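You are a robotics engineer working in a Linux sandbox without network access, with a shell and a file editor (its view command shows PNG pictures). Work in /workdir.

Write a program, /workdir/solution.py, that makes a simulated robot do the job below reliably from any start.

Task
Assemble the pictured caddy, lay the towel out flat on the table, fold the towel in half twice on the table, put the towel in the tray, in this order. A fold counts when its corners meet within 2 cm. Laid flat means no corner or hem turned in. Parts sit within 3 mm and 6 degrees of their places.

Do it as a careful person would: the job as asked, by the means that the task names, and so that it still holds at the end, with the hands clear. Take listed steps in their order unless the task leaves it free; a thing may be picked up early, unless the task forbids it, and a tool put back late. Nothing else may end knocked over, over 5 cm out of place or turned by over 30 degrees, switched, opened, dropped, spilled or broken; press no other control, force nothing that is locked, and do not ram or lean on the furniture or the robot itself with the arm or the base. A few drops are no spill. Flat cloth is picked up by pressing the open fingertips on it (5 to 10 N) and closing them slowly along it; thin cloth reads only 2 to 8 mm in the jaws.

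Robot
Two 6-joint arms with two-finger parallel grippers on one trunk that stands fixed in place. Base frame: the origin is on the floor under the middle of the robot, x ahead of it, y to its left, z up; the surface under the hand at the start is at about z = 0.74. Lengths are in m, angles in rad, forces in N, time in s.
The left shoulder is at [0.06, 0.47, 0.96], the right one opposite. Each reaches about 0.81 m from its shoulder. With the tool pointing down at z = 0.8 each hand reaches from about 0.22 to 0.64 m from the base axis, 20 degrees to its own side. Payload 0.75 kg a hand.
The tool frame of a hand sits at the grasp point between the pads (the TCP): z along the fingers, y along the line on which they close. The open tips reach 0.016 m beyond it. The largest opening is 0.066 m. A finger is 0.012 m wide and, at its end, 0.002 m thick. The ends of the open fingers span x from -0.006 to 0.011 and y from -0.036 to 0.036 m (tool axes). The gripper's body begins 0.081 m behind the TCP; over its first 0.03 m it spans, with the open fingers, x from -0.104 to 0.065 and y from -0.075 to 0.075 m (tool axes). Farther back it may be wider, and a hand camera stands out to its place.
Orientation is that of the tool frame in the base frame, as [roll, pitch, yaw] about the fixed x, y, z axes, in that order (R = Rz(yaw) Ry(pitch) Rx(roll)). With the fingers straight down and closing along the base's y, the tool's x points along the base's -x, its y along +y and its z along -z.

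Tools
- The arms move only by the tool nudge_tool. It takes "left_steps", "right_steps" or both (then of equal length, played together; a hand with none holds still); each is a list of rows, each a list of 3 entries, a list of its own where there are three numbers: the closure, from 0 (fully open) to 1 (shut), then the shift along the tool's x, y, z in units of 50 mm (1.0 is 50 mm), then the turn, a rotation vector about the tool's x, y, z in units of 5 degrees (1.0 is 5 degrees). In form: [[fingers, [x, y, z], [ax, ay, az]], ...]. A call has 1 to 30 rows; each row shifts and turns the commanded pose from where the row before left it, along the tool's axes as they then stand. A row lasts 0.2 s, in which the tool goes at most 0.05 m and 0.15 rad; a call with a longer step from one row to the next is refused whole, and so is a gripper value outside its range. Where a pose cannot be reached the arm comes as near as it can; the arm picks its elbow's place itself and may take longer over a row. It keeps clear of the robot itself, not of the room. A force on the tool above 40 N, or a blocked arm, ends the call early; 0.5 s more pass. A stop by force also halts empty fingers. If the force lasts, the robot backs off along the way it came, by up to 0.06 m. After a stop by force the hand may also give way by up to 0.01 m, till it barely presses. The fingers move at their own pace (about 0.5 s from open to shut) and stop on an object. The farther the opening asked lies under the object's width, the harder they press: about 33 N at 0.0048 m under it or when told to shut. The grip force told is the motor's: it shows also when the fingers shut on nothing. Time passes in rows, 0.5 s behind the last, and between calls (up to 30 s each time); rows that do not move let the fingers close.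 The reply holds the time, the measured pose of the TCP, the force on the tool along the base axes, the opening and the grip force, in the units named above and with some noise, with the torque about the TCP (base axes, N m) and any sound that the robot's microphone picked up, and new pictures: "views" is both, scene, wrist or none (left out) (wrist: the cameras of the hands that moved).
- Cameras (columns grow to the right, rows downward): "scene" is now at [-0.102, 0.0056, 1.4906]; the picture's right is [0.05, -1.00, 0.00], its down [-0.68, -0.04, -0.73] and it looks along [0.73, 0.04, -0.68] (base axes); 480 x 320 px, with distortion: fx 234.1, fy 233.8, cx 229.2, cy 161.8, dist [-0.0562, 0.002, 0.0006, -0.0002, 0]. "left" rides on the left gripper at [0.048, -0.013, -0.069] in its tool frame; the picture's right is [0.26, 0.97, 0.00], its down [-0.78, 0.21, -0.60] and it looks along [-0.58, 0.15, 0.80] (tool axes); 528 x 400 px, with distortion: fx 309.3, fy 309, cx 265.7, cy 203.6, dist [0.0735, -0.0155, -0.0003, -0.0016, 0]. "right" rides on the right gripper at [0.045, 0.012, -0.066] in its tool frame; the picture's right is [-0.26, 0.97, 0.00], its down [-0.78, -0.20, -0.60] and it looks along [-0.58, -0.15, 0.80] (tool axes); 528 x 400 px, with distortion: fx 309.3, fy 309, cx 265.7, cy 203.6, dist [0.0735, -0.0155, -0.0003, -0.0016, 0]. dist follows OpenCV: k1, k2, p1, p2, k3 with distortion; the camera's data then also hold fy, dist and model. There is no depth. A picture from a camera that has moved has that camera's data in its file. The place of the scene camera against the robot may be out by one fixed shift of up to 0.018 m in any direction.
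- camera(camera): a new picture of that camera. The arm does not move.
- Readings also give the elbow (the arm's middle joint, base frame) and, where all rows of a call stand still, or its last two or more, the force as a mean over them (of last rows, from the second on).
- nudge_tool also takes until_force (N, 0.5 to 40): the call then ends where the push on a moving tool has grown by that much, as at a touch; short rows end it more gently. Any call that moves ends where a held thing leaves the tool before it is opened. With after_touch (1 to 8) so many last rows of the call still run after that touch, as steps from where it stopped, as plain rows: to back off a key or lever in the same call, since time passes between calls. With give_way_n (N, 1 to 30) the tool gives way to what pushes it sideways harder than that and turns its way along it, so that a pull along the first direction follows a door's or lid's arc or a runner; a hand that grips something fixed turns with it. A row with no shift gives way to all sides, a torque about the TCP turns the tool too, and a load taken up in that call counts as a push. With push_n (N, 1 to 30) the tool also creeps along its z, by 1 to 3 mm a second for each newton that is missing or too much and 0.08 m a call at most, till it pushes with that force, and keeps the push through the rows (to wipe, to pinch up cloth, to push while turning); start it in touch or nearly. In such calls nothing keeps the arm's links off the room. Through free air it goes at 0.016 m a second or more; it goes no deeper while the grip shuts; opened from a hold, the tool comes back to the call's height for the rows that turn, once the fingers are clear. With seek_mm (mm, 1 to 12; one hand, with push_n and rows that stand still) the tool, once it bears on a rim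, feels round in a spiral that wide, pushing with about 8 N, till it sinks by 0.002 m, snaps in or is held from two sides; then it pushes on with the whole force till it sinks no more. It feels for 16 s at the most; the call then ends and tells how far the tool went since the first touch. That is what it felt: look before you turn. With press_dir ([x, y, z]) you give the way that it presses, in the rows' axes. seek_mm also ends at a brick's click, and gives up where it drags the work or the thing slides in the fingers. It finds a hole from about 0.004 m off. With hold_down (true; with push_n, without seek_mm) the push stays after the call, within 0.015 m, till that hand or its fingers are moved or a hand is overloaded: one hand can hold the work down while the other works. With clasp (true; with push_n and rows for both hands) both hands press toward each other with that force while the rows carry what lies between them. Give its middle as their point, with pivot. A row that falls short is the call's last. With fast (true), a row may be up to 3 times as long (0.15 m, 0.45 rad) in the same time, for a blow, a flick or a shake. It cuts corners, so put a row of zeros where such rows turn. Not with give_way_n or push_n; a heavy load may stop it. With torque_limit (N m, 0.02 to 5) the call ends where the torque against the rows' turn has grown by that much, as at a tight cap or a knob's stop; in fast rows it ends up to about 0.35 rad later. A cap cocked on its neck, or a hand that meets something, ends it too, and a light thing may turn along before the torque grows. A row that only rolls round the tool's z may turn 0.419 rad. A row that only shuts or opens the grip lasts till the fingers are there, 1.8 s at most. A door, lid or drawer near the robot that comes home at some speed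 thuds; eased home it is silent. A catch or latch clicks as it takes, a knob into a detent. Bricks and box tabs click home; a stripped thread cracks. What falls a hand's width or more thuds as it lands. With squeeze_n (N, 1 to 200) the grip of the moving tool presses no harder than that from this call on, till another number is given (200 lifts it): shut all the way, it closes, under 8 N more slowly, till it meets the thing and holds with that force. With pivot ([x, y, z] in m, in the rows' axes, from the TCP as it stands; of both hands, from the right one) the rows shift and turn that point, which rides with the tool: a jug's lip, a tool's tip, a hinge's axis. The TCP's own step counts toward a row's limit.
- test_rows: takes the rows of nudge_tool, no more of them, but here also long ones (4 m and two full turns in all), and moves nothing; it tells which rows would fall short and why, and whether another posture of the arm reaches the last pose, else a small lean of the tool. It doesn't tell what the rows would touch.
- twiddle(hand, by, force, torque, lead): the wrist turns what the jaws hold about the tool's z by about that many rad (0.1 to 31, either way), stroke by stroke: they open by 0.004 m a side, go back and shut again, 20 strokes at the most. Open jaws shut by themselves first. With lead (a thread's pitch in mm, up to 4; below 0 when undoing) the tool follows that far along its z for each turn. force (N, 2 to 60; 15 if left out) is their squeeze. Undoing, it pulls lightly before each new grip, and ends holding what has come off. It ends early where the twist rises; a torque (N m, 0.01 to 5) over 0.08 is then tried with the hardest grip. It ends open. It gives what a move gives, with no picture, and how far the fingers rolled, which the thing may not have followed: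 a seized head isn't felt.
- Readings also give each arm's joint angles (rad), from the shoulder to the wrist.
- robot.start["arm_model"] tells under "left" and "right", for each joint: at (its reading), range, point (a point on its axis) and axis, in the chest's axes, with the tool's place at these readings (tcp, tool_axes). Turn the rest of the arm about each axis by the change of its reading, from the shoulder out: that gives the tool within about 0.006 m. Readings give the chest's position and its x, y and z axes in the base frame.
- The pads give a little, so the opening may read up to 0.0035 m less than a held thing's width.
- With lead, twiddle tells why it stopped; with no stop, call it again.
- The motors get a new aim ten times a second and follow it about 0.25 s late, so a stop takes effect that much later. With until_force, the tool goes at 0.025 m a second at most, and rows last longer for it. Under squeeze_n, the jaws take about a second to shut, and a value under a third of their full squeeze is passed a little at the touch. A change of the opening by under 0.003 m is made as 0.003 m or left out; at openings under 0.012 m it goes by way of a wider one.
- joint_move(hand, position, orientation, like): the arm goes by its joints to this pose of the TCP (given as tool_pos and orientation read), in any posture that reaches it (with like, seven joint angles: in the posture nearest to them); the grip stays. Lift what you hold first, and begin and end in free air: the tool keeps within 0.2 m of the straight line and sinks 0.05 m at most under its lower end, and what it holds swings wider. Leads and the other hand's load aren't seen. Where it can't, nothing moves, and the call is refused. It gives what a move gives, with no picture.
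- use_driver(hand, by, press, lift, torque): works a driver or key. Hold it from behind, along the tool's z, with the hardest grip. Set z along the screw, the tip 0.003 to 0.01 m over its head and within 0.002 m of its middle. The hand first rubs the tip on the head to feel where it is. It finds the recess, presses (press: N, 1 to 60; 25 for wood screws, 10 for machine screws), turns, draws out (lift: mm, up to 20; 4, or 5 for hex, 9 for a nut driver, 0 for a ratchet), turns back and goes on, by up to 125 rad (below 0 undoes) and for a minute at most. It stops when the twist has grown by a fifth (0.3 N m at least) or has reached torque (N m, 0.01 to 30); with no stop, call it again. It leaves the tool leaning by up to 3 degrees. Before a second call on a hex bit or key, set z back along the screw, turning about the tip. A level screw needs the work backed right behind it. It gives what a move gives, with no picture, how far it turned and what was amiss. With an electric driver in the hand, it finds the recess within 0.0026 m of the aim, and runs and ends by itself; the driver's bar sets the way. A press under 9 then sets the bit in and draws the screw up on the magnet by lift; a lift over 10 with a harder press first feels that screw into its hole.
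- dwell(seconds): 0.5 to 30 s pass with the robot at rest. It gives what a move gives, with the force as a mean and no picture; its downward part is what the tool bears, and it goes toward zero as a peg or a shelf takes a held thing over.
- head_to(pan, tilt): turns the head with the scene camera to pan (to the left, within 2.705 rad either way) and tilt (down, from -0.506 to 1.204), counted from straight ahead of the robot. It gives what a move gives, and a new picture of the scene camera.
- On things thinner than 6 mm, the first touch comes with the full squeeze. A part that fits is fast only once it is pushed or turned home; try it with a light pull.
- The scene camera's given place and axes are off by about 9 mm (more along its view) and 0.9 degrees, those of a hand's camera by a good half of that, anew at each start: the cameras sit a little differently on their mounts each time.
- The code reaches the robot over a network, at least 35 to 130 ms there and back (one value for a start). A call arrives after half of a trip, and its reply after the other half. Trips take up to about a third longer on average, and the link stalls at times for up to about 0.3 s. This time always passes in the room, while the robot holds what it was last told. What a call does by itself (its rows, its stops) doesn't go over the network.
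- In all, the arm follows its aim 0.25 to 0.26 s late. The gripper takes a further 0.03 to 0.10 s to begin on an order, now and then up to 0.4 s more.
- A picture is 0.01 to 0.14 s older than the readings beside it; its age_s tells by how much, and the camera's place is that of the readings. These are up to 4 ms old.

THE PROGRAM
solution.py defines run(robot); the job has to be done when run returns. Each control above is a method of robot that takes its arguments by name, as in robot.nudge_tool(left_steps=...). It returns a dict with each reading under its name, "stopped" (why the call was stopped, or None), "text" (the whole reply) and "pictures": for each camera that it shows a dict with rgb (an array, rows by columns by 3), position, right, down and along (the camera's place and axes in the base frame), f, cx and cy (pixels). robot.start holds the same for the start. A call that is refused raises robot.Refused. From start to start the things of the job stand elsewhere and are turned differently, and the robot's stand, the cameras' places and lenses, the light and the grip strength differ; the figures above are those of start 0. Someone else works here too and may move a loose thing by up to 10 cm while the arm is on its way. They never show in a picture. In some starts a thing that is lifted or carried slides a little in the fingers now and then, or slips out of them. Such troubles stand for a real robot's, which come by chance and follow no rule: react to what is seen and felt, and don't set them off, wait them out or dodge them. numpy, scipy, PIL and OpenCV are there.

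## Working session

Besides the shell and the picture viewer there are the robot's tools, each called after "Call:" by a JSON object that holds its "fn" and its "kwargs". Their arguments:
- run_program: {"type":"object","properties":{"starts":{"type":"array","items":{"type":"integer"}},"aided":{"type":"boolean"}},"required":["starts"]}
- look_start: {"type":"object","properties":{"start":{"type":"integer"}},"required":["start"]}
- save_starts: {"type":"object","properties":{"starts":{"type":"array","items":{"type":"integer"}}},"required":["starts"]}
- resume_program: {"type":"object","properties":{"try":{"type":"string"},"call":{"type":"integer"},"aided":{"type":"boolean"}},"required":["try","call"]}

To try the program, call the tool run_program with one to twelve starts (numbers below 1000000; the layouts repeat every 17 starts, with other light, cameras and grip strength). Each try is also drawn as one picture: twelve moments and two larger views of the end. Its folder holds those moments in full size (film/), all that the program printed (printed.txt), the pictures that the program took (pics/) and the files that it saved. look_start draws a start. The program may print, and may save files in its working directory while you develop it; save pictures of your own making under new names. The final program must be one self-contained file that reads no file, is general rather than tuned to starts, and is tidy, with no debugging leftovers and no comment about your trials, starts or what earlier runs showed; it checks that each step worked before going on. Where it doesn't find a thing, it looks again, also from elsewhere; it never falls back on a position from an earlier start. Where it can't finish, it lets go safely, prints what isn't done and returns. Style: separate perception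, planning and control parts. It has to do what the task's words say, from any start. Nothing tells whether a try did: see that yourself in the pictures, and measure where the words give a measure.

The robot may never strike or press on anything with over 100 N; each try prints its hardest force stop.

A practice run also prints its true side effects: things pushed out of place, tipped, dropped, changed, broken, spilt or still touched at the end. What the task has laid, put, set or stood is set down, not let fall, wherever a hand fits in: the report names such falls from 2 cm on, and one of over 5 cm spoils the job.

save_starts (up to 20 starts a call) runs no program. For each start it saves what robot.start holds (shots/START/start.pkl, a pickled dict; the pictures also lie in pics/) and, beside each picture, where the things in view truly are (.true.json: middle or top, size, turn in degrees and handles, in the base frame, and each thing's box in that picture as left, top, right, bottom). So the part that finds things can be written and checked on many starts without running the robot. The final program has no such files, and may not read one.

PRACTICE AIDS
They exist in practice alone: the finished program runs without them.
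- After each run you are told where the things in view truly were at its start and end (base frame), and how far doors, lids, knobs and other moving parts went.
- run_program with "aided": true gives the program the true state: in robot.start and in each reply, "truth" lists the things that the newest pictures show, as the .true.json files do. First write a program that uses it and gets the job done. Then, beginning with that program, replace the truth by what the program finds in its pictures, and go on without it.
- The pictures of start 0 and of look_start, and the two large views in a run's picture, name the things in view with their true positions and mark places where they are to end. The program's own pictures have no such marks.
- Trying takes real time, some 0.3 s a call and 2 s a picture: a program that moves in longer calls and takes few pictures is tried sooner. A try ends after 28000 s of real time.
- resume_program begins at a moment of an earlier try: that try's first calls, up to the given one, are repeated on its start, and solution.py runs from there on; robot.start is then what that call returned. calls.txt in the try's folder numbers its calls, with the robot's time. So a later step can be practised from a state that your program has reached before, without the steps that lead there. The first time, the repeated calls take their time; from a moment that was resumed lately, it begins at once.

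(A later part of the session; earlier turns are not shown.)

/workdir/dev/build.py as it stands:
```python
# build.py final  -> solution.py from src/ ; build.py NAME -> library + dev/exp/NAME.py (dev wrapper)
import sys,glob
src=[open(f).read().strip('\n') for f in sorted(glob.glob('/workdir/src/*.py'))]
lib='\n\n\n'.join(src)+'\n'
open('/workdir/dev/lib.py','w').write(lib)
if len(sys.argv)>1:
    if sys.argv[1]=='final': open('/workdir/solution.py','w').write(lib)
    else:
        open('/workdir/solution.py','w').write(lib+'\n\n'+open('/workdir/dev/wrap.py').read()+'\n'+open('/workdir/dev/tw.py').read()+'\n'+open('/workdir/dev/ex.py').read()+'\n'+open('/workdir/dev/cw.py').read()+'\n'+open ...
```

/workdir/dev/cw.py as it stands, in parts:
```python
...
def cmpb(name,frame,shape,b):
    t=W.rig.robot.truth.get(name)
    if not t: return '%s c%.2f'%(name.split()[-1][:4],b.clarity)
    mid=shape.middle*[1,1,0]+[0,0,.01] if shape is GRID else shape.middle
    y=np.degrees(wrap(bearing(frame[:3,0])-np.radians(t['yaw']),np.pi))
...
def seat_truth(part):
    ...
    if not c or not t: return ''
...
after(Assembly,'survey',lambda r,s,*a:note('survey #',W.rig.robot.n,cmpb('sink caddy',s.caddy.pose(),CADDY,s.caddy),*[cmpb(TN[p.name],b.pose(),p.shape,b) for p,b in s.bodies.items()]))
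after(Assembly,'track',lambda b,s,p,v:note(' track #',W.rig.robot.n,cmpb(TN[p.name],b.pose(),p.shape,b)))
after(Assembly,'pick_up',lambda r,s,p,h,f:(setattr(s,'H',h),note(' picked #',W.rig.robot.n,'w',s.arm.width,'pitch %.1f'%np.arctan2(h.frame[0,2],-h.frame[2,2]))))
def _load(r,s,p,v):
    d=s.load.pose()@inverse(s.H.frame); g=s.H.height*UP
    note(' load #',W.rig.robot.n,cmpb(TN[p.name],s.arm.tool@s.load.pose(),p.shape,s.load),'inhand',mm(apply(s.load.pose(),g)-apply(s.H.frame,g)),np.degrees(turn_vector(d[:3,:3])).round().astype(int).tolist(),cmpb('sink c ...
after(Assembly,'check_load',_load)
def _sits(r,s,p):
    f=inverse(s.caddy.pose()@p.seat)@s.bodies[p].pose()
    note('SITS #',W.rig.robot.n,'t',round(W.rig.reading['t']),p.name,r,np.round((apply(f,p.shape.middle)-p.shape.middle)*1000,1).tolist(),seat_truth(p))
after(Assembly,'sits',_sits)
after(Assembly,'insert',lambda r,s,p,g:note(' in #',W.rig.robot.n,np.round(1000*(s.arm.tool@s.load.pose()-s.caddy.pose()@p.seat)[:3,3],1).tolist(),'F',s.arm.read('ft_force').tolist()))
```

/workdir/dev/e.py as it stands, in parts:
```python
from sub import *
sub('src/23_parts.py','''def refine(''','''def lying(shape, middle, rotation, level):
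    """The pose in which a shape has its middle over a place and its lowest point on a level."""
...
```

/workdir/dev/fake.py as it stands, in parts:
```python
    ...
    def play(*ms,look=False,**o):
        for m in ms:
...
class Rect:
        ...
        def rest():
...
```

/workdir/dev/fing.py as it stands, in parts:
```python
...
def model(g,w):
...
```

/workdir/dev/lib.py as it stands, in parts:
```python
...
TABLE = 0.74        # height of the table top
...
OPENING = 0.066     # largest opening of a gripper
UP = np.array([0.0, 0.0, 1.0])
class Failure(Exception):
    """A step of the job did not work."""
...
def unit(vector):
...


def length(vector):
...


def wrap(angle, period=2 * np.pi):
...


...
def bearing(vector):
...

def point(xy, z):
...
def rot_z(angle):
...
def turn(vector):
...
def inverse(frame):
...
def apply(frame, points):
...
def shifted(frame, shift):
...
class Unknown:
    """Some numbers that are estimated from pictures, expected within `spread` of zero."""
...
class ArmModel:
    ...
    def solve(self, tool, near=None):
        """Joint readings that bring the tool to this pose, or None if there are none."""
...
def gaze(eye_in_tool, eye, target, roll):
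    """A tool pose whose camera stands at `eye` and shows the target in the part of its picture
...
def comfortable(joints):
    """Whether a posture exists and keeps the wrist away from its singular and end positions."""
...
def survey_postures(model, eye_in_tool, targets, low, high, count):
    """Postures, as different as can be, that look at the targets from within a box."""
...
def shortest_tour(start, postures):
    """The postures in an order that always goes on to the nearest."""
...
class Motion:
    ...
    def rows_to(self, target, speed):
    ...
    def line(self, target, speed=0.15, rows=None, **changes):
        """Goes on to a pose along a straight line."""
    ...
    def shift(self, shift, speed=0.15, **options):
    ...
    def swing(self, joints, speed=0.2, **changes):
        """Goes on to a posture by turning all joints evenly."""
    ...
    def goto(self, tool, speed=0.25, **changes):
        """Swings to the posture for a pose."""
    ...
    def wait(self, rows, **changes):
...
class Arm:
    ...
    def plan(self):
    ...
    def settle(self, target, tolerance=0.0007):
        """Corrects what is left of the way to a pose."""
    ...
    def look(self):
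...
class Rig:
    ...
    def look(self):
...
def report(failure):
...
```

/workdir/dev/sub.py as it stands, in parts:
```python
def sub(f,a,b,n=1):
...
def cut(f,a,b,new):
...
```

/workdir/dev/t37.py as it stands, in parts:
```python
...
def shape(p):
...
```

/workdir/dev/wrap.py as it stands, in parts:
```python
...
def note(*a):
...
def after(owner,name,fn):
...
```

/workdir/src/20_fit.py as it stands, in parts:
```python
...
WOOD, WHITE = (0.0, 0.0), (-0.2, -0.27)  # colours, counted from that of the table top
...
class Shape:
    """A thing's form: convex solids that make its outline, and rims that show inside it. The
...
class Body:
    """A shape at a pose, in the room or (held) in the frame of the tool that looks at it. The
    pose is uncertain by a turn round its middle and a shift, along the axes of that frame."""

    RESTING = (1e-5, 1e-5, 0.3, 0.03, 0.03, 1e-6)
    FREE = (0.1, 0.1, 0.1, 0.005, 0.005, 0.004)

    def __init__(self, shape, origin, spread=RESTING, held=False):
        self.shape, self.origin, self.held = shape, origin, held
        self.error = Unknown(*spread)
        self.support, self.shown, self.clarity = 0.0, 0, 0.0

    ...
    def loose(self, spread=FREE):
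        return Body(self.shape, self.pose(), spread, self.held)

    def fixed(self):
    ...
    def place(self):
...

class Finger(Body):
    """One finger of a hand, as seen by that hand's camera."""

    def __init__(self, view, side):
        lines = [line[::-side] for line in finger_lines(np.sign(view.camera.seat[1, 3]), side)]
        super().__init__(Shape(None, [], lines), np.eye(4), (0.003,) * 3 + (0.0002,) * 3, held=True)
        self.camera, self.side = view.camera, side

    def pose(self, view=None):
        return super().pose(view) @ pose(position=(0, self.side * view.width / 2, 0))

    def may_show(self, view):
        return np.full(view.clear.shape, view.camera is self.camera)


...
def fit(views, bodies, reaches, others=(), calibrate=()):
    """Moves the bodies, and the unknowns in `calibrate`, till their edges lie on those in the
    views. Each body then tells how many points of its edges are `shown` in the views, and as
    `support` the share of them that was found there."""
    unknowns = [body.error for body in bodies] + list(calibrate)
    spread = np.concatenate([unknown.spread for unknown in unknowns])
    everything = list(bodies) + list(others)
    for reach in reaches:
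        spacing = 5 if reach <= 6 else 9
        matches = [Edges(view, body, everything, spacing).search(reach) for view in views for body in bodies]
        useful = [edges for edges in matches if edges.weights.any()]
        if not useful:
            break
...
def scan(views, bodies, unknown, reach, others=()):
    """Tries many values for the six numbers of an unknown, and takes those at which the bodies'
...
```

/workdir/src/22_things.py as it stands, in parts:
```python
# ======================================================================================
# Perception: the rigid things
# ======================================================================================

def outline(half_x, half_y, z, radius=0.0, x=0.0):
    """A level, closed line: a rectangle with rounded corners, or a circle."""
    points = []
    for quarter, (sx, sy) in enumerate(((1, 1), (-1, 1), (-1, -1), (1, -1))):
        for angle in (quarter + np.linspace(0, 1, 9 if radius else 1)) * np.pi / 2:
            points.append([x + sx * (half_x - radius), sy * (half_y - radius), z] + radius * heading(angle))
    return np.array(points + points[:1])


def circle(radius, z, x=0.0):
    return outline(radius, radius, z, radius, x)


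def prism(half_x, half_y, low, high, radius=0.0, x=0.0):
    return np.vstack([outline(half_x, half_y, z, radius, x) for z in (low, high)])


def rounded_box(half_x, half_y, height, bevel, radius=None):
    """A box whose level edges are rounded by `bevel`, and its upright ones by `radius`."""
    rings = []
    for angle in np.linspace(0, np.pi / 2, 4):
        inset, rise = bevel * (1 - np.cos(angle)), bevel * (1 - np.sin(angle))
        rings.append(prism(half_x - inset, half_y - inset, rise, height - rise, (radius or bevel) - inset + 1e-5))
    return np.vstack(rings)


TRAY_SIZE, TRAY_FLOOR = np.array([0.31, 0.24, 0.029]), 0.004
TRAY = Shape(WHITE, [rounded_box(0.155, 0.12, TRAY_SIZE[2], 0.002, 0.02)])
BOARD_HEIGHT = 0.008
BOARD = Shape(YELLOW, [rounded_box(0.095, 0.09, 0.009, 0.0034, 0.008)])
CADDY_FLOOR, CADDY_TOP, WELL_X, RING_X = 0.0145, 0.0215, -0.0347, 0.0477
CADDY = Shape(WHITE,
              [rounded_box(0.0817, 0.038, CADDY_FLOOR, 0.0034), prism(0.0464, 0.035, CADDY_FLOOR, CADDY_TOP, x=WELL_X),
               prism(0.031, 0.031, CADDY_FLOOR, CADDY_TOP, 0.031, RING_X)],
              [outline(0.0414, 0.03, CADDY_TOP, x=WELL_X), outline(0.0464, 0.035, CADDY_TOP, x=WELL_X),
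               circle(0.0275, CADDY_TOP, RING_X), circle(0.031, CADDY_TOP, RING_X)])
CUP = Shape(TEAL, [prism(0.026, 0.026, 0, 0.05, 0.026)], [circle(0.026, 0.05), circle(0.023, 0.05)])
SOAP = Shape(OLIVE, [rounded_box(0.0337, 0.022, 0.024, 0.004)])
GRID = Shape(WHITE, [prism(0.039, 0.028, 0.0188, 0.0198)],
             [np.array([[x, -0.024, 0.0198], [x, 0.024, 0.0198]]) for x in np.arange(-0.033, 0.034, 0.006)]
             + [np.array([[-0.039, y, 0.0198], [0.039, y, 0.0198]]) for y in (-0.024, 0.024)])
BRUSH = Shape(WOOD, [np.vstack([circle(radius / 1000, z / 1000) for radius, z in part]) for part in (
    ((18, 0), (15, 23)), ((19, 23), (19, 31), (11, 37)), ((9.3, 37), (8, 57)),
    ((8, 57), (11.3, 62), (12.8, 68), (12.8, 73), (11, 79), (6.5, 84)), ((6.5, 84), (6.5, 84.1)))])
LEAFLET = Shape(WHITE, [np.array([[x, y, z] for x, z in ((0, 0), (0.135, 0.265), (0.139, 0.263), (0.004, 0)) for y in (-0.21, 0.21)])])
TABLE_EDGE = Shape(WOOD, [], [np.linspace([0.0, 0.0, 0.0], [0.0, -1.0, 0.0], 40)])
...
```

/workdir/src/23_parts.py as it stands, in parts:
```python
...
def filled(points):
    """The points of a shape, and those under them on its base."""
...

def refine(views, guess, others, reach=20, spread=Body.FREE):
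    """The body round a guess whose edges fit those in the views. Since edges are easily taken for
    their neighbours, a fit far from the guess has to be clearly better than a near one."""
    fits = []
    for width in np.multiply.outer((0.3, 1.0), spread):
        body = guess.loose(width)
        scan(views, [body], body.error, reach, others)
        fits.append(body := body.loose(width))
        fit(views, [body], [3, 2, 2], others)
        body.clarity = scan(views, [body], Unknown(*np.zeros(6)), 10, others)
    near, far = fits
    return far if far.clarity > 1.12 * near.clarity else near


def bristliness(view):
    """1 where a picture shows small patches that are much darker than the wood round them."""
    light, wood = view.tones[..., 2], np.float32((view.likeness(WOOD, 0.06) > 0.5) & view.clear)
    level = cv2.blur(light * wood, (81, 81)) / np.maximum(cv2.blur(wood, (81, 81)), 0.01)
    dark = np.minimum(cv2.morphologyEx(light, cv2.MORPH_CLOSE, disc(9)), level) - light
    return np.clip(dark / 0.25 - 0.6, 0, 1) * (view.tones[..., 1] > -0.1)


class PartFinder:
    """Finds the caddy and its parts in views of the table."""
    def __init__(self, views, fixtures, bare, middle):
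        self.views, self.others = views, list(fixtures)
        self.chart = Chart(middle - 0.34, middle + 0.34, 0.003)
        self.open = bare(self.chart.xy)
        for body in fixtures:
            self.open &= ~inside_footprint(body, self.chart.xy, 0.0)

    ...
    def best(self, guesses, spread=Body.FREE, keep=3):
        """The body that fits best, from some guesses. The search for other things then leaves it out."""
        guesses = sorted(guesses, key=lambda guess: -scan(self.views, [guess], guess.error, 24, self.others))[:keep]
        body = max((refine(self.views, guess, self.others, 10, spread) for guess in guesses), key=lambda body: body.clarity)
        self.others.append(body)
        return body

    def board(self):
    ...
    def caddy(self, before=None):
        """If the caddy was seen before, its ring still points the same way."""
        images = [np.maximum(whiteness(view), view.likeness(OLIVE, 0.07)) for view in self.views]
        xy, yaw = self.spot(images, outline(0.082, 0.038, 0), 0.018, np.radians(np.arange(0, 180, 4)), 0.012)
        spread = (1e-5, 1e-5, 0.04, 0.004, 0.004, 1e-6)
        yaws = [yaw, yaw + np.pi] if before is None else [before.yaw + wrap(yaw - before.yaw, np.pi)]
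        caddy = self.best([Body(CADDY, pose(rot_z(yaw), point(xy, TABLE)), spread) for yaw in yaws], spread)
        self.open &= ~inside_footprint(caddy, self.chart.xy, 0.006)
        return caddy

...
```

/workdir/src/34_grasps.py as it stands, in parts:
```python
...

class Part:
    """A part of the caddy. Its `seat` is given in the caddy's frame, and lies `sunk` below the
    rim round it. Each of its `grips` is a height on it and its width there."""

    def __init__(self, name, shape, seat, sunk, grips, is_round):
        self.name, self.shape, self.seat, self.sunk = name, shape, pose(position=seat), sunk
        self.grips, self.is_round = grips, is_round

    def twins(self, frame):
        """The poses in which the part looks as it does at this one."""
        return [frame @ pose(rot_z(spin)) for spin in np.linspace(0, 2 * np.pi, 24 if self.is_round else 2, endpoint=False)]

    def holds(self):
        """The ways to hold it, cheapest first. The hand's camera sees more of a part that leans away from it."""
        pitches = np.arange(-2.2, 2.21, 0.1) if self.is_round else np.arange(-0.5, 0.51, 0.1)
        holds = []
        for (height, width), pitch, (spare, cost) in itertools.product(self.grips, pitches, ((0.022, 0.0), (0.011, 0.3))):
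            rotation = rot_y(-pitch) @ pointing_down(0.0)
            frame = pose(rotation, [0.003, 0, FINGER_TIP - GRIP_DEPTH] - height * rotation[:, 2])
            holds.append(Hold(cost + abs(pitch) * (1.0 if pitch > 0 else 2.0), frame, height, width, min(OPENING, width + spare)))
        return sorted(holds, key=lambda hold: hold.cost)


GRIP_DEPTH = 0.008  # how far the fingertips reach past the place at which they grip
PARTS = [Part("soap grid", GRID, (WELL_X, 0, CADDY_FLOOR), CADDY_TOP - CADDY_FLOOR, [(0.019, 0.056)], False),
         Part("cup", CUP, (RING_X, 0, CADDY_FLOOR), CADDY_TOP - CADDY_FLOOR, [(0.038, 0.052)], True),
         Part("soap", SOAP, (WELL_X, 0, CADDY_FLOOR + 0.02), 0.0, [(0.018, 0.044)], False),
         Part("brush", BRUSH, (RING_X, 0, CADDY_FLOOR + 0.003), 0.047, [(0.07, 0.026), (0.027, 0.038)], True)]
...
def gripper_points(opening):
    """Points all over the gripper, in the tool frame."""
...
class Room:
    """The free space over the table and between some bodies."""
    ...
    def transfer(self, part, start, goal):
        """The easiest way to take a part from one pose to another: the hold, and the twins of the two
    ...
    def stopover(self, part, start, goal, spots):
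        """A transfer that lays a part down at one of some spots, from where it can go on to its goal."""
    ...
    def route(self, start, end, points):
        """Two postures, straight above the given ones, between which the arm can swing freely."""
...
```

View /workdir/view/a.png

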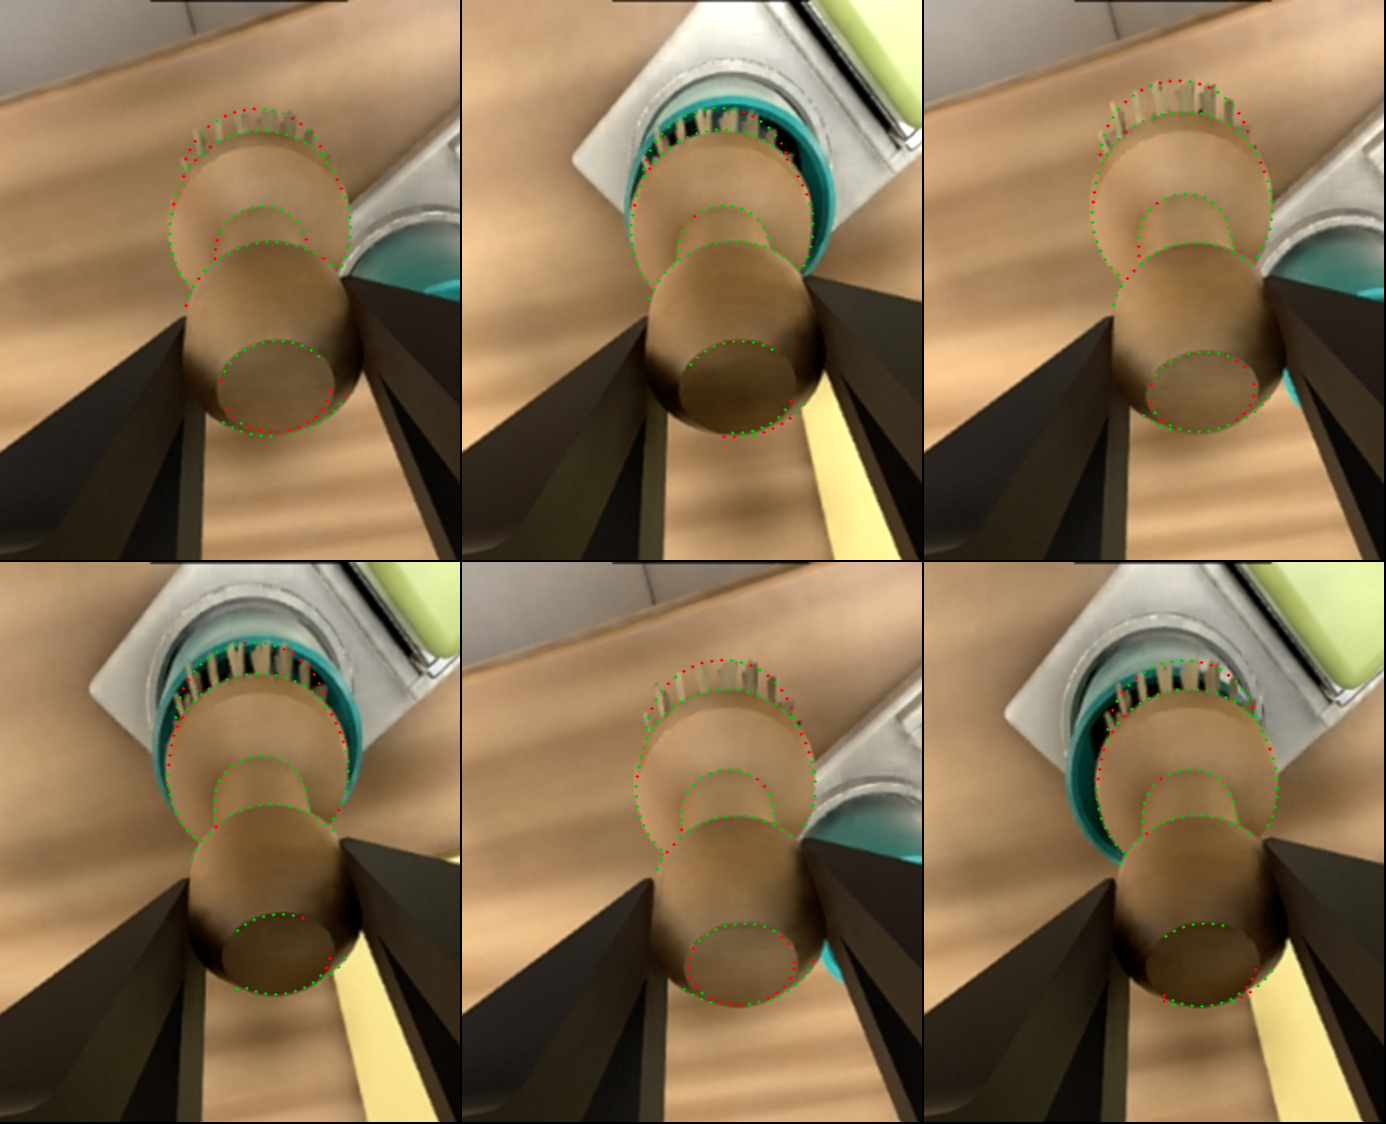

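```bash
cd /workdir/dev && python3 - <<'EOF'
from sub import *
f='src/22_things.py'
cut(f,'BRUSH = Shape','LEAFLET = ','''BRUSH = Shape(WOOD, [np.vstack([circle(radius / 1000, z / 1000) for radius, z in part]) for part in (
    ((18.2, 0), (15, 21.5)), ((18.6, 21.5), (18.6, 29.5)), ((18.6, 29.5), (9, 37)), ((9, 37), (9, 57)),
    ((9, 57), (11.7, 61), (13.4, 66), (13.3, 71), (12.8, 76), (11.2, 80.5), (7.8, 84)), ((7.8, 84), (7.8, 84.1)))])
''')
f='src/20_fit.py'
sub(f,'''    pose is uncertain by a turn round its middle and a shift, along the axes of that frame."""''','''    pose is uncertain by a turn round its middle and a shift, along the axes of that frame. Its
    `cargo` tells the poses on it of other shapes, which move with it."""''')
sub(f,'''    def __init__(self, shape, origin, spread=RESTING, held=False):
        self.shape, self.origin, self.held = shape, origin, held
''','''    def __init__(self, shape, origin, spread=RESTING, held=False, cargo=()):
        self.shape, self.origin, self.held, self.cargo = shape, origin, held, dict(cargo)
''')
sub(f,'''        return Body(self.shape, self.pose(), spread, self.held)
''','''        return Body(self.shape, self.pose(), spread, self.held, self.cargo)

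    def group(self):
        return [self] + [Rider(self, shape) for shape in self.cargo]
''')
sub(f,'''class Finger(Body):''','''class Rider(Body):
    """A piece of another body's cargo."""

    def __init__(self, carrier, shape):
        super().__init__(shape, carrier.cargo[shape])
        self.carrier, self.error = carrier, carrier.error

    def pose(self, view=None):
        return self.carrier.pose(view) @ self.origin


class Finger(Body):''')
sub(f,"unknowns = [body.error for body in bodies] + list(calibrate)","unknowns = list(dict.fromkeys(body.error for body in bodies)) + list(calibrate)")
f='src/23_parts.py'
cut(f,'def refine','def bristliness','''def clarity(views, body, others):
    """How well the edges of a body and its cargo stand out in the views."""
    return scan(views, body.group(), Unknown(*np.zeros(6)), 10, others)


def refine(views, guess, others, reach=20, spread=Body.FREE):
    """The body round a guess whose edges fit those in the views. Since edges are easily taken for
    their neighbours, a fit far from the guess has to be clearly better than a near one."""
    fits = []
    for width in np.multiply.outer((0.3, 1.0), spread):
        body = guess.loose(width)
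        scan(views, body.group(), body.error, reach, others)
        fits.append(body := body.loose(width))
        fit(views, body.group(), [3, 2, 2], others)
        body.clarity = clarity(views, body, others)
    near, far = fits
    return far if far.clarity > 1.12 * near.clarity else near


''')
sub(f,'''        self.views, self.others = views, list(fixtures)
''','''        self.views, self.others, self.hints = views, list(fixtures), []
''')
sub(f,'''        """The body that fits best, from some guesses. The search for other things then leaves it out."""
        guesses = sorted(guesses, key=lambda guess: -scan(self.views, [guess], guess.error, 24, self.others))[:keep]
''','''        """The body that fits best, from some guesses and the hints at its shape. The search for
        other things then leaves it out."""
        guesses = sorted(guesses, key=lambda guess: -scan(self.views, guess.group(), guess.error, 24, self.others))[:keep]
        guesses += [hint for hint in self.hints if hint.shape is guesses[0].shape]
''')
sub(f,'        self.others.append(body)\n','        self.others += body.group()\n')
sub(f,'"""If the caddy was seen before, its ring still points the same way."""','"""If the caddy was seen before, it still has that cargo, and its ring points the same way."""')
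sub(f,'''        yaws = [yaw, yaw + np.pi] if before is None else [before.yaw + wrap(yaw - before.yaw, np.pi)]
        caddy = self.best([Body(CADDY, pose(rot_z(yaw), point(xy, TABLE)), spread) for yaw in yaws], spread)
''','''        yaws, cargo = ([before.yaw + wrap(yaw - before.yaw, np.pi)], before.cargo) if before else ([yaw, yaw + np.pi], {})
        caddy = self.best([Body(CADDY, pose(rot_z(yaw), point(xy, TABLE)), spread, cargo=cargo) for yaw in yaws], spread)
''')
f='src/34_grasps.py'
cut(f,'class Part:','    def twins','''class Part:
    """A part of the caddy. Its `seat` is given in the caddy's frame, and lies `sunk` below the
    rim round it. Each of its `grips` is a height on it and its width there."""

    def __init__(self, name, shape, seat, sunk, grips, is_round=False, is_tight=False):
        self.name, self.shape, self.seat, self.sunk = name, shape, pose(position=seat), sunk
        self.grips, self.is_round, self.is_tight = grips, is_round, is_tight

''')
sub(f,'''

GRIP_DEPTH = 0.008''','''
    def way_in(self, goal, outward):
        """The part's poses on its way into its seat. Into a tight one it comes down tipped and a
        little short, slides outward till its low corner meets the rim, and is levelled there."""
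        above, home = (self.sunk + 0.005) * UP, shifted(goal, -0.001 * UP)
        if not self.is_tight:
            return [shifted(goal, above), home]
        way = max((goal[:3, :3] @ unit([x, y, 0]) for x in (1, -1) for y in (1, -1)), key=outward.dot)
        corner = max(apply(goal, self.shape.points * [1, 1, 0]), key=way.dot)
        tip = turn(0.17 * np.cross(UP, way))
        tipped, low = pose(tip, corner - tip @ corner) @ goal, 0.0025 * UP
        return [shifted(tipped, shift) for shift in (above - 0.0045 * way, low - 0.0045 * way, low + 0.003 * way)] + [
            shifted(home, 0.002 * way)]

    def misplacement(self, frame):
        """How far the part, at a pose in the caddy's frame, lies beside and above its seat, and how much it is turned."""
        frame = inverse(self.seat) @ frame
        offset = apply(frame, self.shape.middle) - self.shape.middle
        spin = 0.0 if self.is_round else wrap(bearing(frame[:3, 0]), np.pi)
        return length(offset[:2]), abs(offset[2]), np.hypot(np.arccos(min(1, frame[2, 2])), spin)


GRIP_DEPTH = 0.008''')
cut(f,'PARTS = [','FACES = ','''PARTS = [Part("soap grid", GRID, (WELL_X, 0, CADDY_FLOOR), CADDY_TOP - CADDY_FLOOR, [(0.019, 0.056)], is_tight=True),
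         Part("cup", CUP, (RING_X, 0, CADDY_FLOOR), CADDY_TOP - CADDY_FLOOR, [(0.038, 0.052)], is_round=True, is_tight=True),
         Part("soap", SOAP, (WELL_X, 0, CADDY_FLOOR + 0.02), 0.0, [(0.018, 0.044)]),
         Part("brush", BRUSH, (RING_X, 0, CADDY_FLOOR + 0.0037), 0.047, [(0.07, 0.026), (0.026, 0.038)], is_round=True)]
''')
open('/workdir/src/52_caddy.py','w').write('''# ======================================================================================
# The task: the caddy
# ======================================================================================

TRACKED = (1e-5, 1e-5, 0.05, 0.004, 0.004, 0.0005)    # how far a thing may lie from where it was last seen
STANDING = (1e-5, 1e-5, 0.03, 0.003, 0.003, 0.0005)   # the same for the caddy
RELEASED = (0.06, 0.06, 0.04, 0.003, 0.003, 0.002)    # for a part that was let go
IN_HAND = (0.04, 0.08, 0.03, 0.003, 0.001, 0.002)     # and for a part between the fingers
CLEAR = 0.07  # the least clarity of a body that is truly there


class Assembly:
    """Puts the parts into the caddy with the right hand. The parts that sit are the caddy's cargo,
    the others have bodies of their own."""

    def __init__(self, place):
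        self.place, self.rig, self.arm = place, place.rig, place.rig.right
        self.caddy = self.fixtures = self.load = self.taken_at = None
        self.bodies, self.tries, self.misses = {}, collections.Counter(), {}

    def others(self, without=None):
        return [body for body in [*self.caddy.group(), *self.fixtures, *self.bodies.values()] if body is not without]

    def room(self, without=None):
        return Room(self.arm.model, self.others(without))

    def survey(self, swerve=0.0):
        """Finds the caddy and all parts, from above."""
        self.place.rest(self.arm, opening=OPENING)
        overview, middle = self.rig.look(), np.array([0.52, self.place.tray.place[1] - 0.28])
        views = [overview]
        for x, side in ((0.35, 1), (0.49, 1), (0.63, 1), (0.63, -1), (0.49, -1), (0.35, -1)):
            target = np.array([x, middle[1] + 0.04 * side, TABLE])
            tool = gaze(self.arm.camera.pose(), target + [-0.1 - 0.3 * (x - 0.35), 0.08 * side, 0.29], target, swerve)
            views += self.rig.play(self.arm.plan().goto(tool), look=True)
        self.fixtures = [self.place.tray, self.place.leaflet]
        finder = PartFinder(views, self.fixtures, self.place.bare, middle)
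        self.fixtures.append(finder.board())
        self.caddy = finder.caddy(self.caddy)
        finder.hints = [Body(part.shape, self.caddy.pose() @ part.seat) for part in self.tries]
        searches = zip((PARTS[1], PARTS[2], PARTS[0], PARTS[3]), (finder.cup, finder.soap, finder.grid, finder.brush))
        self.bodies = {part: find() for part, find in searches if part.shape not in self.caddy.cargo}

    def go(self, tool, opening=None, look=False):
        """Takes the hand, with its load, over the things on the table to a pose."""
        arm = self.arm
        points = gripper_points(max(arm.width, opening or 0))
        if self.load:
            points = np.vstack([points, apply(self.load.pose(), filled(self.load.shape.points))])
        joints = arm.model.solve(tool)
        if joints is None:
            raise Failure("a place by the caddy is out of reach")
        up, over = self.room().route(arm.joints, joints, points)
        motion = arm.plan().line(arm.model.tool(up), 0.1).swing(over, opening=opening).line(tool, 0.1)
        return self.rig.play(motion, look=look)

    def behind(self, tool):
        for back in (0.07, 0.055, 0.04):
            if comfortable(self.arm.model.solve(moved := tool @ pose(position=(back / 4, 0, -back)))):
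                return moved
        return shifted(tool, 0.03 * UP)

    def track(self, part, views, spread):
        """Brings the pose of a part up to date."""
        body = self.bodies[part]
        body = self.bodies[part] = refine(views, body, self.others(body), 40, spread)
        if body.clarity < CLEAR:
            raise Failure(f"the {part.name} is not where it was expected")
        return body

    def pick_up(self, part, hold, frame):
        arm, before = self.arm, self.bodies[part].pose()
        views = self.go(self.behind(frame @ inverse(hold.frame)), hold.opening, look=True)
        change = self.track(part, views, TRACKED).pose() @ inverse(before)
        rotation, grip = change[:3, :3] @ frame[:3, :3], hold.height * UP
        if part.is_round and before[2, 2] > 0.9:
            rotation = frame[:3, :3]
        tool = pose(rotation, apply(change @ before, grip) - rotation @ grip) @ inverse(hold.frame)
        self.rig.play(arm.plan().line(tool @ pose(position=(0, 0, -0.03)), 0.1).line(tool, 0.05))
        arm.settle(tool, 0.0015)
        self.rig.grip([arm], 0.0, 4)
        self.load, self.taken_at = Body(part.shape, hold.frame, held=True), arm.tool
        del self.bodies[part]
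        self.rig.play(arm.plan().shift(0.02 * UP, 0.06))
        if abs(arm.width + 0.0015 - hold.width) > 0.005:
            raise Failure(f"the {part.name} was not caught")

    def check_load(self, part, views):
        """Measures how the part lies in the fingers."""
        for widening in (1, 2.5):
            load = refine(views, self.load, [], 60, widening * np.array(IN_HAND))
            if load.clarity > max(CLEAR, 0.7 * self.load.clarity):
                self.load = load
                return
        raise Failure(f"the {part.name} has slipped in the fingers")

    def tool_for(self, part, frame):
        """The tool pose, near the present one, that has the load at a twin of a pose."""
        spin = bearing((inverse(frame) @ self.arm.tool @ self.load.pose())[:3, 0])
        spin = spin if part.is_round else np.round(spin / np.pi) * np.pi
        return frame @ pose(rot_z(spin)) @ inverse(self.load.pose())

    def beside(self, tool):
        """A pose next to this one, from which the hand's camera sees the caddy past the load."""
        camera = tool @ self.arm.camera.pose()
        toward = self.caddy.middle - camera[:3, 3]
        sights = [camera[:3, :3] @ [across, -0.42, 1.0] for across in (0.55, -0.6, 0.3)]
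        poses = [shifted(tool, toward - sight * toward[2] / sight[2]) for sight in sights]
        return next((moved for moved in poses if comfortable(self.arm.model.solve(moved))), tool)

    def insert(self, part, goal):
        """Sets the load into its seat."""
        arm = self.arm
        top = max(apply(body.pose(), body.shape.points)[:, 2].max() for body in self.caddy.group())
        hover = shifted(goal, (max(top + 0.02, TABLE + 0.08) - goal[2, 3]) * UP) @ inverse(self.load.pose())
        views = self.go(self.beside(hover), look=True)
        self.check_load(part, views)
        seen = refine(views, self.caddy, [self.load, *self.bodies.values()], 25, STANDING)
        if seen.clarity < CLEAR or length(seen.middle - self.caddy.middle) > 0.006:
            raise Failure("the caddy is not where it was seen")
        above, *frames = part.way_in(shifted(goal, -self.misses.get(part, 0 * UP)), (goal - arm.model.shoulder)[:3, 3])
        tool = self.tool_for(part, above)
        views = self.rig.play(arm.plan().line(shifted(tool, (arm.tool - tool)[2, 3] * UP), 0.1).line(tool, 0.05), look=True)
        self.check_load(part, views)
        arm.settle(self.tool_for(part, above), 0.0008)
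        motion = arm.plan()
        for frame in frames:
            tool = self.tool_for(part, frame)
            motion.line(tool, rows=max(3, motion.rows_to(tool, 0.03))).wait(1)
        self.rig.play(motion)
        arm.settle(tool, 0.0015)
        if arm.tool[2, 3] - tool[2, 3] > 0.005:
            raise Failure(f"the {part.name} does not go into its seat")

    def set_down(self, tool):
        self.go(shifted(tool, 0.015 * UP))
        self.rig.play(self.arm.plan().line(tool, 0.03))

    def set_free(self, part, hold):
        """Opens the fingers, backs off and looks."""
        arm, tool = self.arm, self.arm.tool
        self.bodies[part], self.load = Body(part.shape, tool @ self.load.pose()), None
        self.rig.grip([arm], hold.opening, 4)
        motion = arm.plan().line(tool @ pose(position=(0, 0, -0.03)), 0.06).line(self.behind(tool), 0.1)
        return self.rig.play(motion, look=True)

    def look_round(self, middle):
        """Close views of a place from three sides."""
        arm = self.arm
        postures = survey_postures(arm.model, arm.camera.pose(), [middle], point(middle - [0.1, 0.12, 0], TABLE + 0.21),
                                   point(middle + [0.12, 0.12, 0], TABLE + 0.23), 3)
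        return [self.go(arm.model.tool(joints), OPENING, look=True)[0] for joints in shortest_tour(arm.joints, postures)]

    def inspect(self, part):
        """Measures how a part has come to rest in the caddy, and counts it as cargo if it sits well.
        Where no rim guides it, the next try allows for this one's miss."""
        views, meant = self.look_round(self.caddy.middle + 0.02 * UP), self.bodies[part].middle
        for _ in range(2):
            body = self.track(part, views, RELEASED)
            self.caddy = refine(views, self.caddy, self.bodies.values(), 25, STANDING)
        frame = inverse(self.caddy.pose()) @ body.pose()
        beside, above, angle = part.misplacement(frame)
        if beside < (0.0032 if part.is_tight else min(0.0027, 0.0015 + 0.0003 * self.tries[part])) and above < 0.003 and angle < 0.06:
            self.caddy.cargo[part.shape] = frame
            del self.bodies[part]
        elif not part.is_tight:
            self.misses[part] = np.clip(body.middle - meant, -0.002, 0.002) * [1, 1, 0]

    def move(self, part):
        """Takes a part to its seat, or to a place from where it can be taken there."""
        body, goal = self.bodies[part], self.caddy.pose() @ part.seat
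        if min(body.clarity, self.caddy.clarity) < CLEAR:
            raise Failure(f"the {part.name} or the caddy was not found")
        room = self.room(body)
        direct = room.transfer(part, body.pose(), goal)
        spots = [body.middle[:2] * [0, 1] + [x, y] for y in np.arange(0, -0.3, -0.04) for x in (0.5, 0.44)]
        hold, start, end = direct or room.stopover(part, body.pose(), goal, spots)
        self.pick_up(part, hold, start)
        if direct:
            self.tries[part] += 1
            self.insert(part, end)
            self.set_free(part, hold)
            self.inspect(part)
        else:
            self.check_load(part, self.go(shifted(end @ inverse(hold.frame), 0.03 * UP), look=True))
            self.set_down(self.tool_for(part, end))
            views = self.set_free(part, hold)
            self.track(part, views + self.look_round(self.bodies[part].middle), Body.FREE)

    def put_back(self):
        """Sets whatever the hand holds down where it was taken, and raises the hand."""
        arm = self.arm
        with contextlib.suppress(Failure):
            if self.load and arm.width > 0.01:
                self.set_down(self.taken_at)
        self.load = None
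        self.rig.grip([arm], min(OPENING, arm.width + 0.015), 4)
        raised = Room(arm.model, []).raised(arm.joints, gripper_points(OPENING), TABLE + 0.12)
        self.rig.play(arm.plan().line(arm.model.tool(raised), 0.1))

    def assemble(self):
        self.survey()
        for part in PARTS:
            for attempt in range(7):
                if part.shape in self.caddy.cargo:
                    break
                try:
                    self.move(part)
                except Failure as failure:
                    report(failure)
                    self.put_back()
                    self.survey(0.5 * (-1)**attempt)
            if part.shape not in self.caddy.cargo:
                raise Failure(f"the {part.name} could not be put in its place")
        self.put_back()
        self.place.rest(self.arm, opening=OPENING)
''')
f='dev/cw.py'
sub(f,"lambda b,s,p,v:note(' track","lambda b,s,p,v,sp:note(' track")
cut(f,'def _sits',"after(Assembly,'insert'",'''def _sits(r,p,f):
    note('SITS #',W.rig.robot.n,'t',round(W.rig.reading['t']),p.name,np.round((apply(f,p.shape.middle)-apply(p.seat,p.shape.middle))*1000,1).tolist(),'a%.1f'%np.degrees(r[2]),seat_truth(p))
after(Part,'misplacement',_sits)
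def _ref(b,views,g,*a):
    if b.shape is CADDY and len(views)<4: note('  cad',len(views),cmpb('sink caddy',b.pose(),CADDY,b),b.shown)
after(globals(),'refine',_ref)
''')
sub(f,",cmpb('sink caddy',s.caddy.pose(),CADDY,s.caddy))\nafter(Assembly,'check_load'",")\nafter(Assembly,'check_load'")
EOF
python3 build.py c2; python3 t35.py brus 034_start3; python3 t26.py 0 3 9 12; cat fake.py | head -40
```

```text
t3 133 brus c0.18 s0.65 [ 2.4 -1.2  2.7] t0/1 [1.9 0.9 1. ] [ 0. -1.  0.]
t3 134 brus c0.19 s0.70 [ 2.2 -1.5  1.5] t5/6 [1.9 1.  1.1] [ 0. -0.  0.]
t3 149 brus c0.18 s0.67 [ 2.7 -2.4  2.2] t5/6 [0.  0.9 4.4] [-0.  5. -0.]
t3 150 brus c0.18 s0.68 [ 1.8 -1.5  1.7] t6/7 [0.1 0.9 4.3] [-0.  6. -0.]
t3 165 brus c0.17 s0.69 [ 2.2 -1.4  3.4] t3/4 [-0.5  0.9  1.8] [-1.  3.  0.]
t3 166 brus c0.17 s0.68 [ 2.1 -1.6  1.4] t6/6 [-0.8  0.8  2.3] [-1.  3.  0.]
t3 181 brus c0.18 s0.69 [ 2.1 -1.6  2.3] t7/7 [0.6 0.8 3.8] [ 1.  7. -1.]
t3 182 brus c0.18 s0.68 [ 2.6 -1.   1. ] t6/7 [0.5 0.8 4. ] [ 1.  7. -1.]
0 leaf 0.81 [ 5. -2.] -0.5 | cadd 0.73 0.15 [0,0,0] t0/0 y0.3 | cup 0.73 0.18 [1,1,-2] t1/0 | soap 0.91 0.25 [1,0,-2] t3/0 y0.1 | grid 0.92 0.17 [0,0,-1] t1/0 y-0.3 | brus 0.68 0.11 [-1,0,-3] t100/96 22.3
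3 leaf 0.65 [3. 1.] 0.6 | cadd 0.73 0.17 [1,-2,0] t0/0 y0.3 | cup 0.79 0.20 [2,-3,0] t13/14 | soap 0.72 0.22 [2,-1,-3] t3/0 y-0.8 | grid 0.78 0.14 [2,-1,-2] t1/0 y0.7 | brus 0.71 0.17 [2,-2,0] t0/0 21.1
9 leaf 0.70 [ 5. -1.] 0.6 | cadd 0.84 0.18 [0,-2,0] t0/0 y-0.4 | cup 0.70 0.18 [1,-1,-2] t1/0 | soap 0.86 0.27 [2,-1,-2] t4/0 y1.1 | grid 0.81 0.17 [0,-1,-2] t1/0 y-0.4 | brus 0.72 0.14 [3,-2,-2] t99/96 21.3
12 leaf 0.75 [ 3. -1.] -0.4 | cadd 0.70 0.15 [0,-1,0] t0/0 y-0.1 | cup 0.79 0.19 [1,-2,-1] t0/0 | soap 0.90 0.24 [0,-1,-2] t1/0 y-0.4 | grid 0.86 0.16 [0,-1,-2] t0/0 y0.0 | brus 0.72 0.12 [3,-2,-4] t99/97 21.2
# kinematic dry run: a robot that reaches every command exactly, to test planning code without the simulator
from d import *
import lib
OLD=Arm.joints,Arm.width,Arm.read
def dry(run,call=None):
    Arm.joints,Arm.width,Arm.read=OLD
    rig,V,T=load(run); w=rig.w; J={a:resting_posture(a.side) for a in (rig.left,rig.right)}
    Arm.joints=property(lambda s:J[s]); Arm.width=property(lambda s:max(.002,s.opening)); Arm.read=lambda s,n:np.array([0,0,20.])
    def play(*ms,look=False,**o):
        for m in ms:
            Q=np.array([s[0] for s in m.steps]); jump=np.abs(np.diff(Q,axis=0)).max()
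            if jump>(.6 if o.get('fast') else .3): print('   jump',m.arm.side,round(jump,2),(i:=np.abs(np.diff(Q,axis=0)).max(1).argmax()),len(Q),Q[i].round(2),Q[i+1].round(2),fingertips(m.arm.model.tool(Q[i])))
            J[m.arm],m.arm.opening,m.arm.press=m.steps[-1]
        rig.time+=max(len(m.steps) for m in ms)*.2+1
        return [None]*len(ms)
    def grip(arms,op,rows,**o):
        for a in arms: a.opening=op
    rig.play=play; rig.grip=grip; rig.time=0; rig.J=J; rig.look=lambda:None
    return rig,w
class Rect:
    "stands for an outline: a rectangle"
    def __init__(s,c): s.c=np.array(c)[:,:2]; s.poly=np.float32(s.c*1000)
    def border(s,inner,inward):
        P=inner[:2]+np.arange(.02,-.07,-.001)[:,None]*heading(inward)[:2]; k=[i for i,p in enumerate(P) if cv2.pointPolygonTest(s.poly,tuple(p*1000),False)>0]
        return P[k[-1]] if k else inner[:2]
    def corner(s,near,*a): return s.c[np.linalg.norm(s.c-near[:2],axis=1).argmin()]
    def edge(s,m,o,*a): return m[:2],heading(o+np.pi/2)[:2]
def sheet(lane,a0,a1,c0,c1):
    class S: pass
    s=S(); s.corners=np.array([lane.at(*p)[:2] for p in ((a0,c1),(a0,c0),(a1,c0),(a1,c1))]); s.yaw=lane.yaw; s.sides=np.array([c1-c0,a1-a0]*2); s.outline=Rect(s.corners); return s
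if __name__=='__main__':
    for n in (sys.argv[1:] or (0,1,2,3,4,5,8,16)):
        rig,w=dry(f'020_start{n}'); S=Spreading(w); F=Folding(w); L,R=rig.left,rig.right; lane=S.lane; print('==',n,'lane',lane.frame[:2,3],round(lane.width,3),'tray',w.tray.place[:2],round(np.degrees(w.tray.yaw)))
        cur=[None]
        def closely(s,poses):
            rig.play(*[a.plan().swing(backed_off(a.model,T,.12),.25,opening=OPENING) for a,T in poses.items()]); return [cur[0]]*len(poses)
        TowelHands.look_closely=closely; lib.Outline=lambda *a:type('O',(),{'far_corners':lambda s,g,y:g})(); Folding.outline=lambda s:cur[0]
        def step(name,f):
            try: f(); print('  ',name,'ok',round(rig.time),[(lane.local(a.tips).round(3).tolist(),round(np.degrees(np.arccos(min(1,-a.tool[2,2]))))) for a in (L,R)])
            except Failure as e: print('  ',name,'FAIL',e)
```

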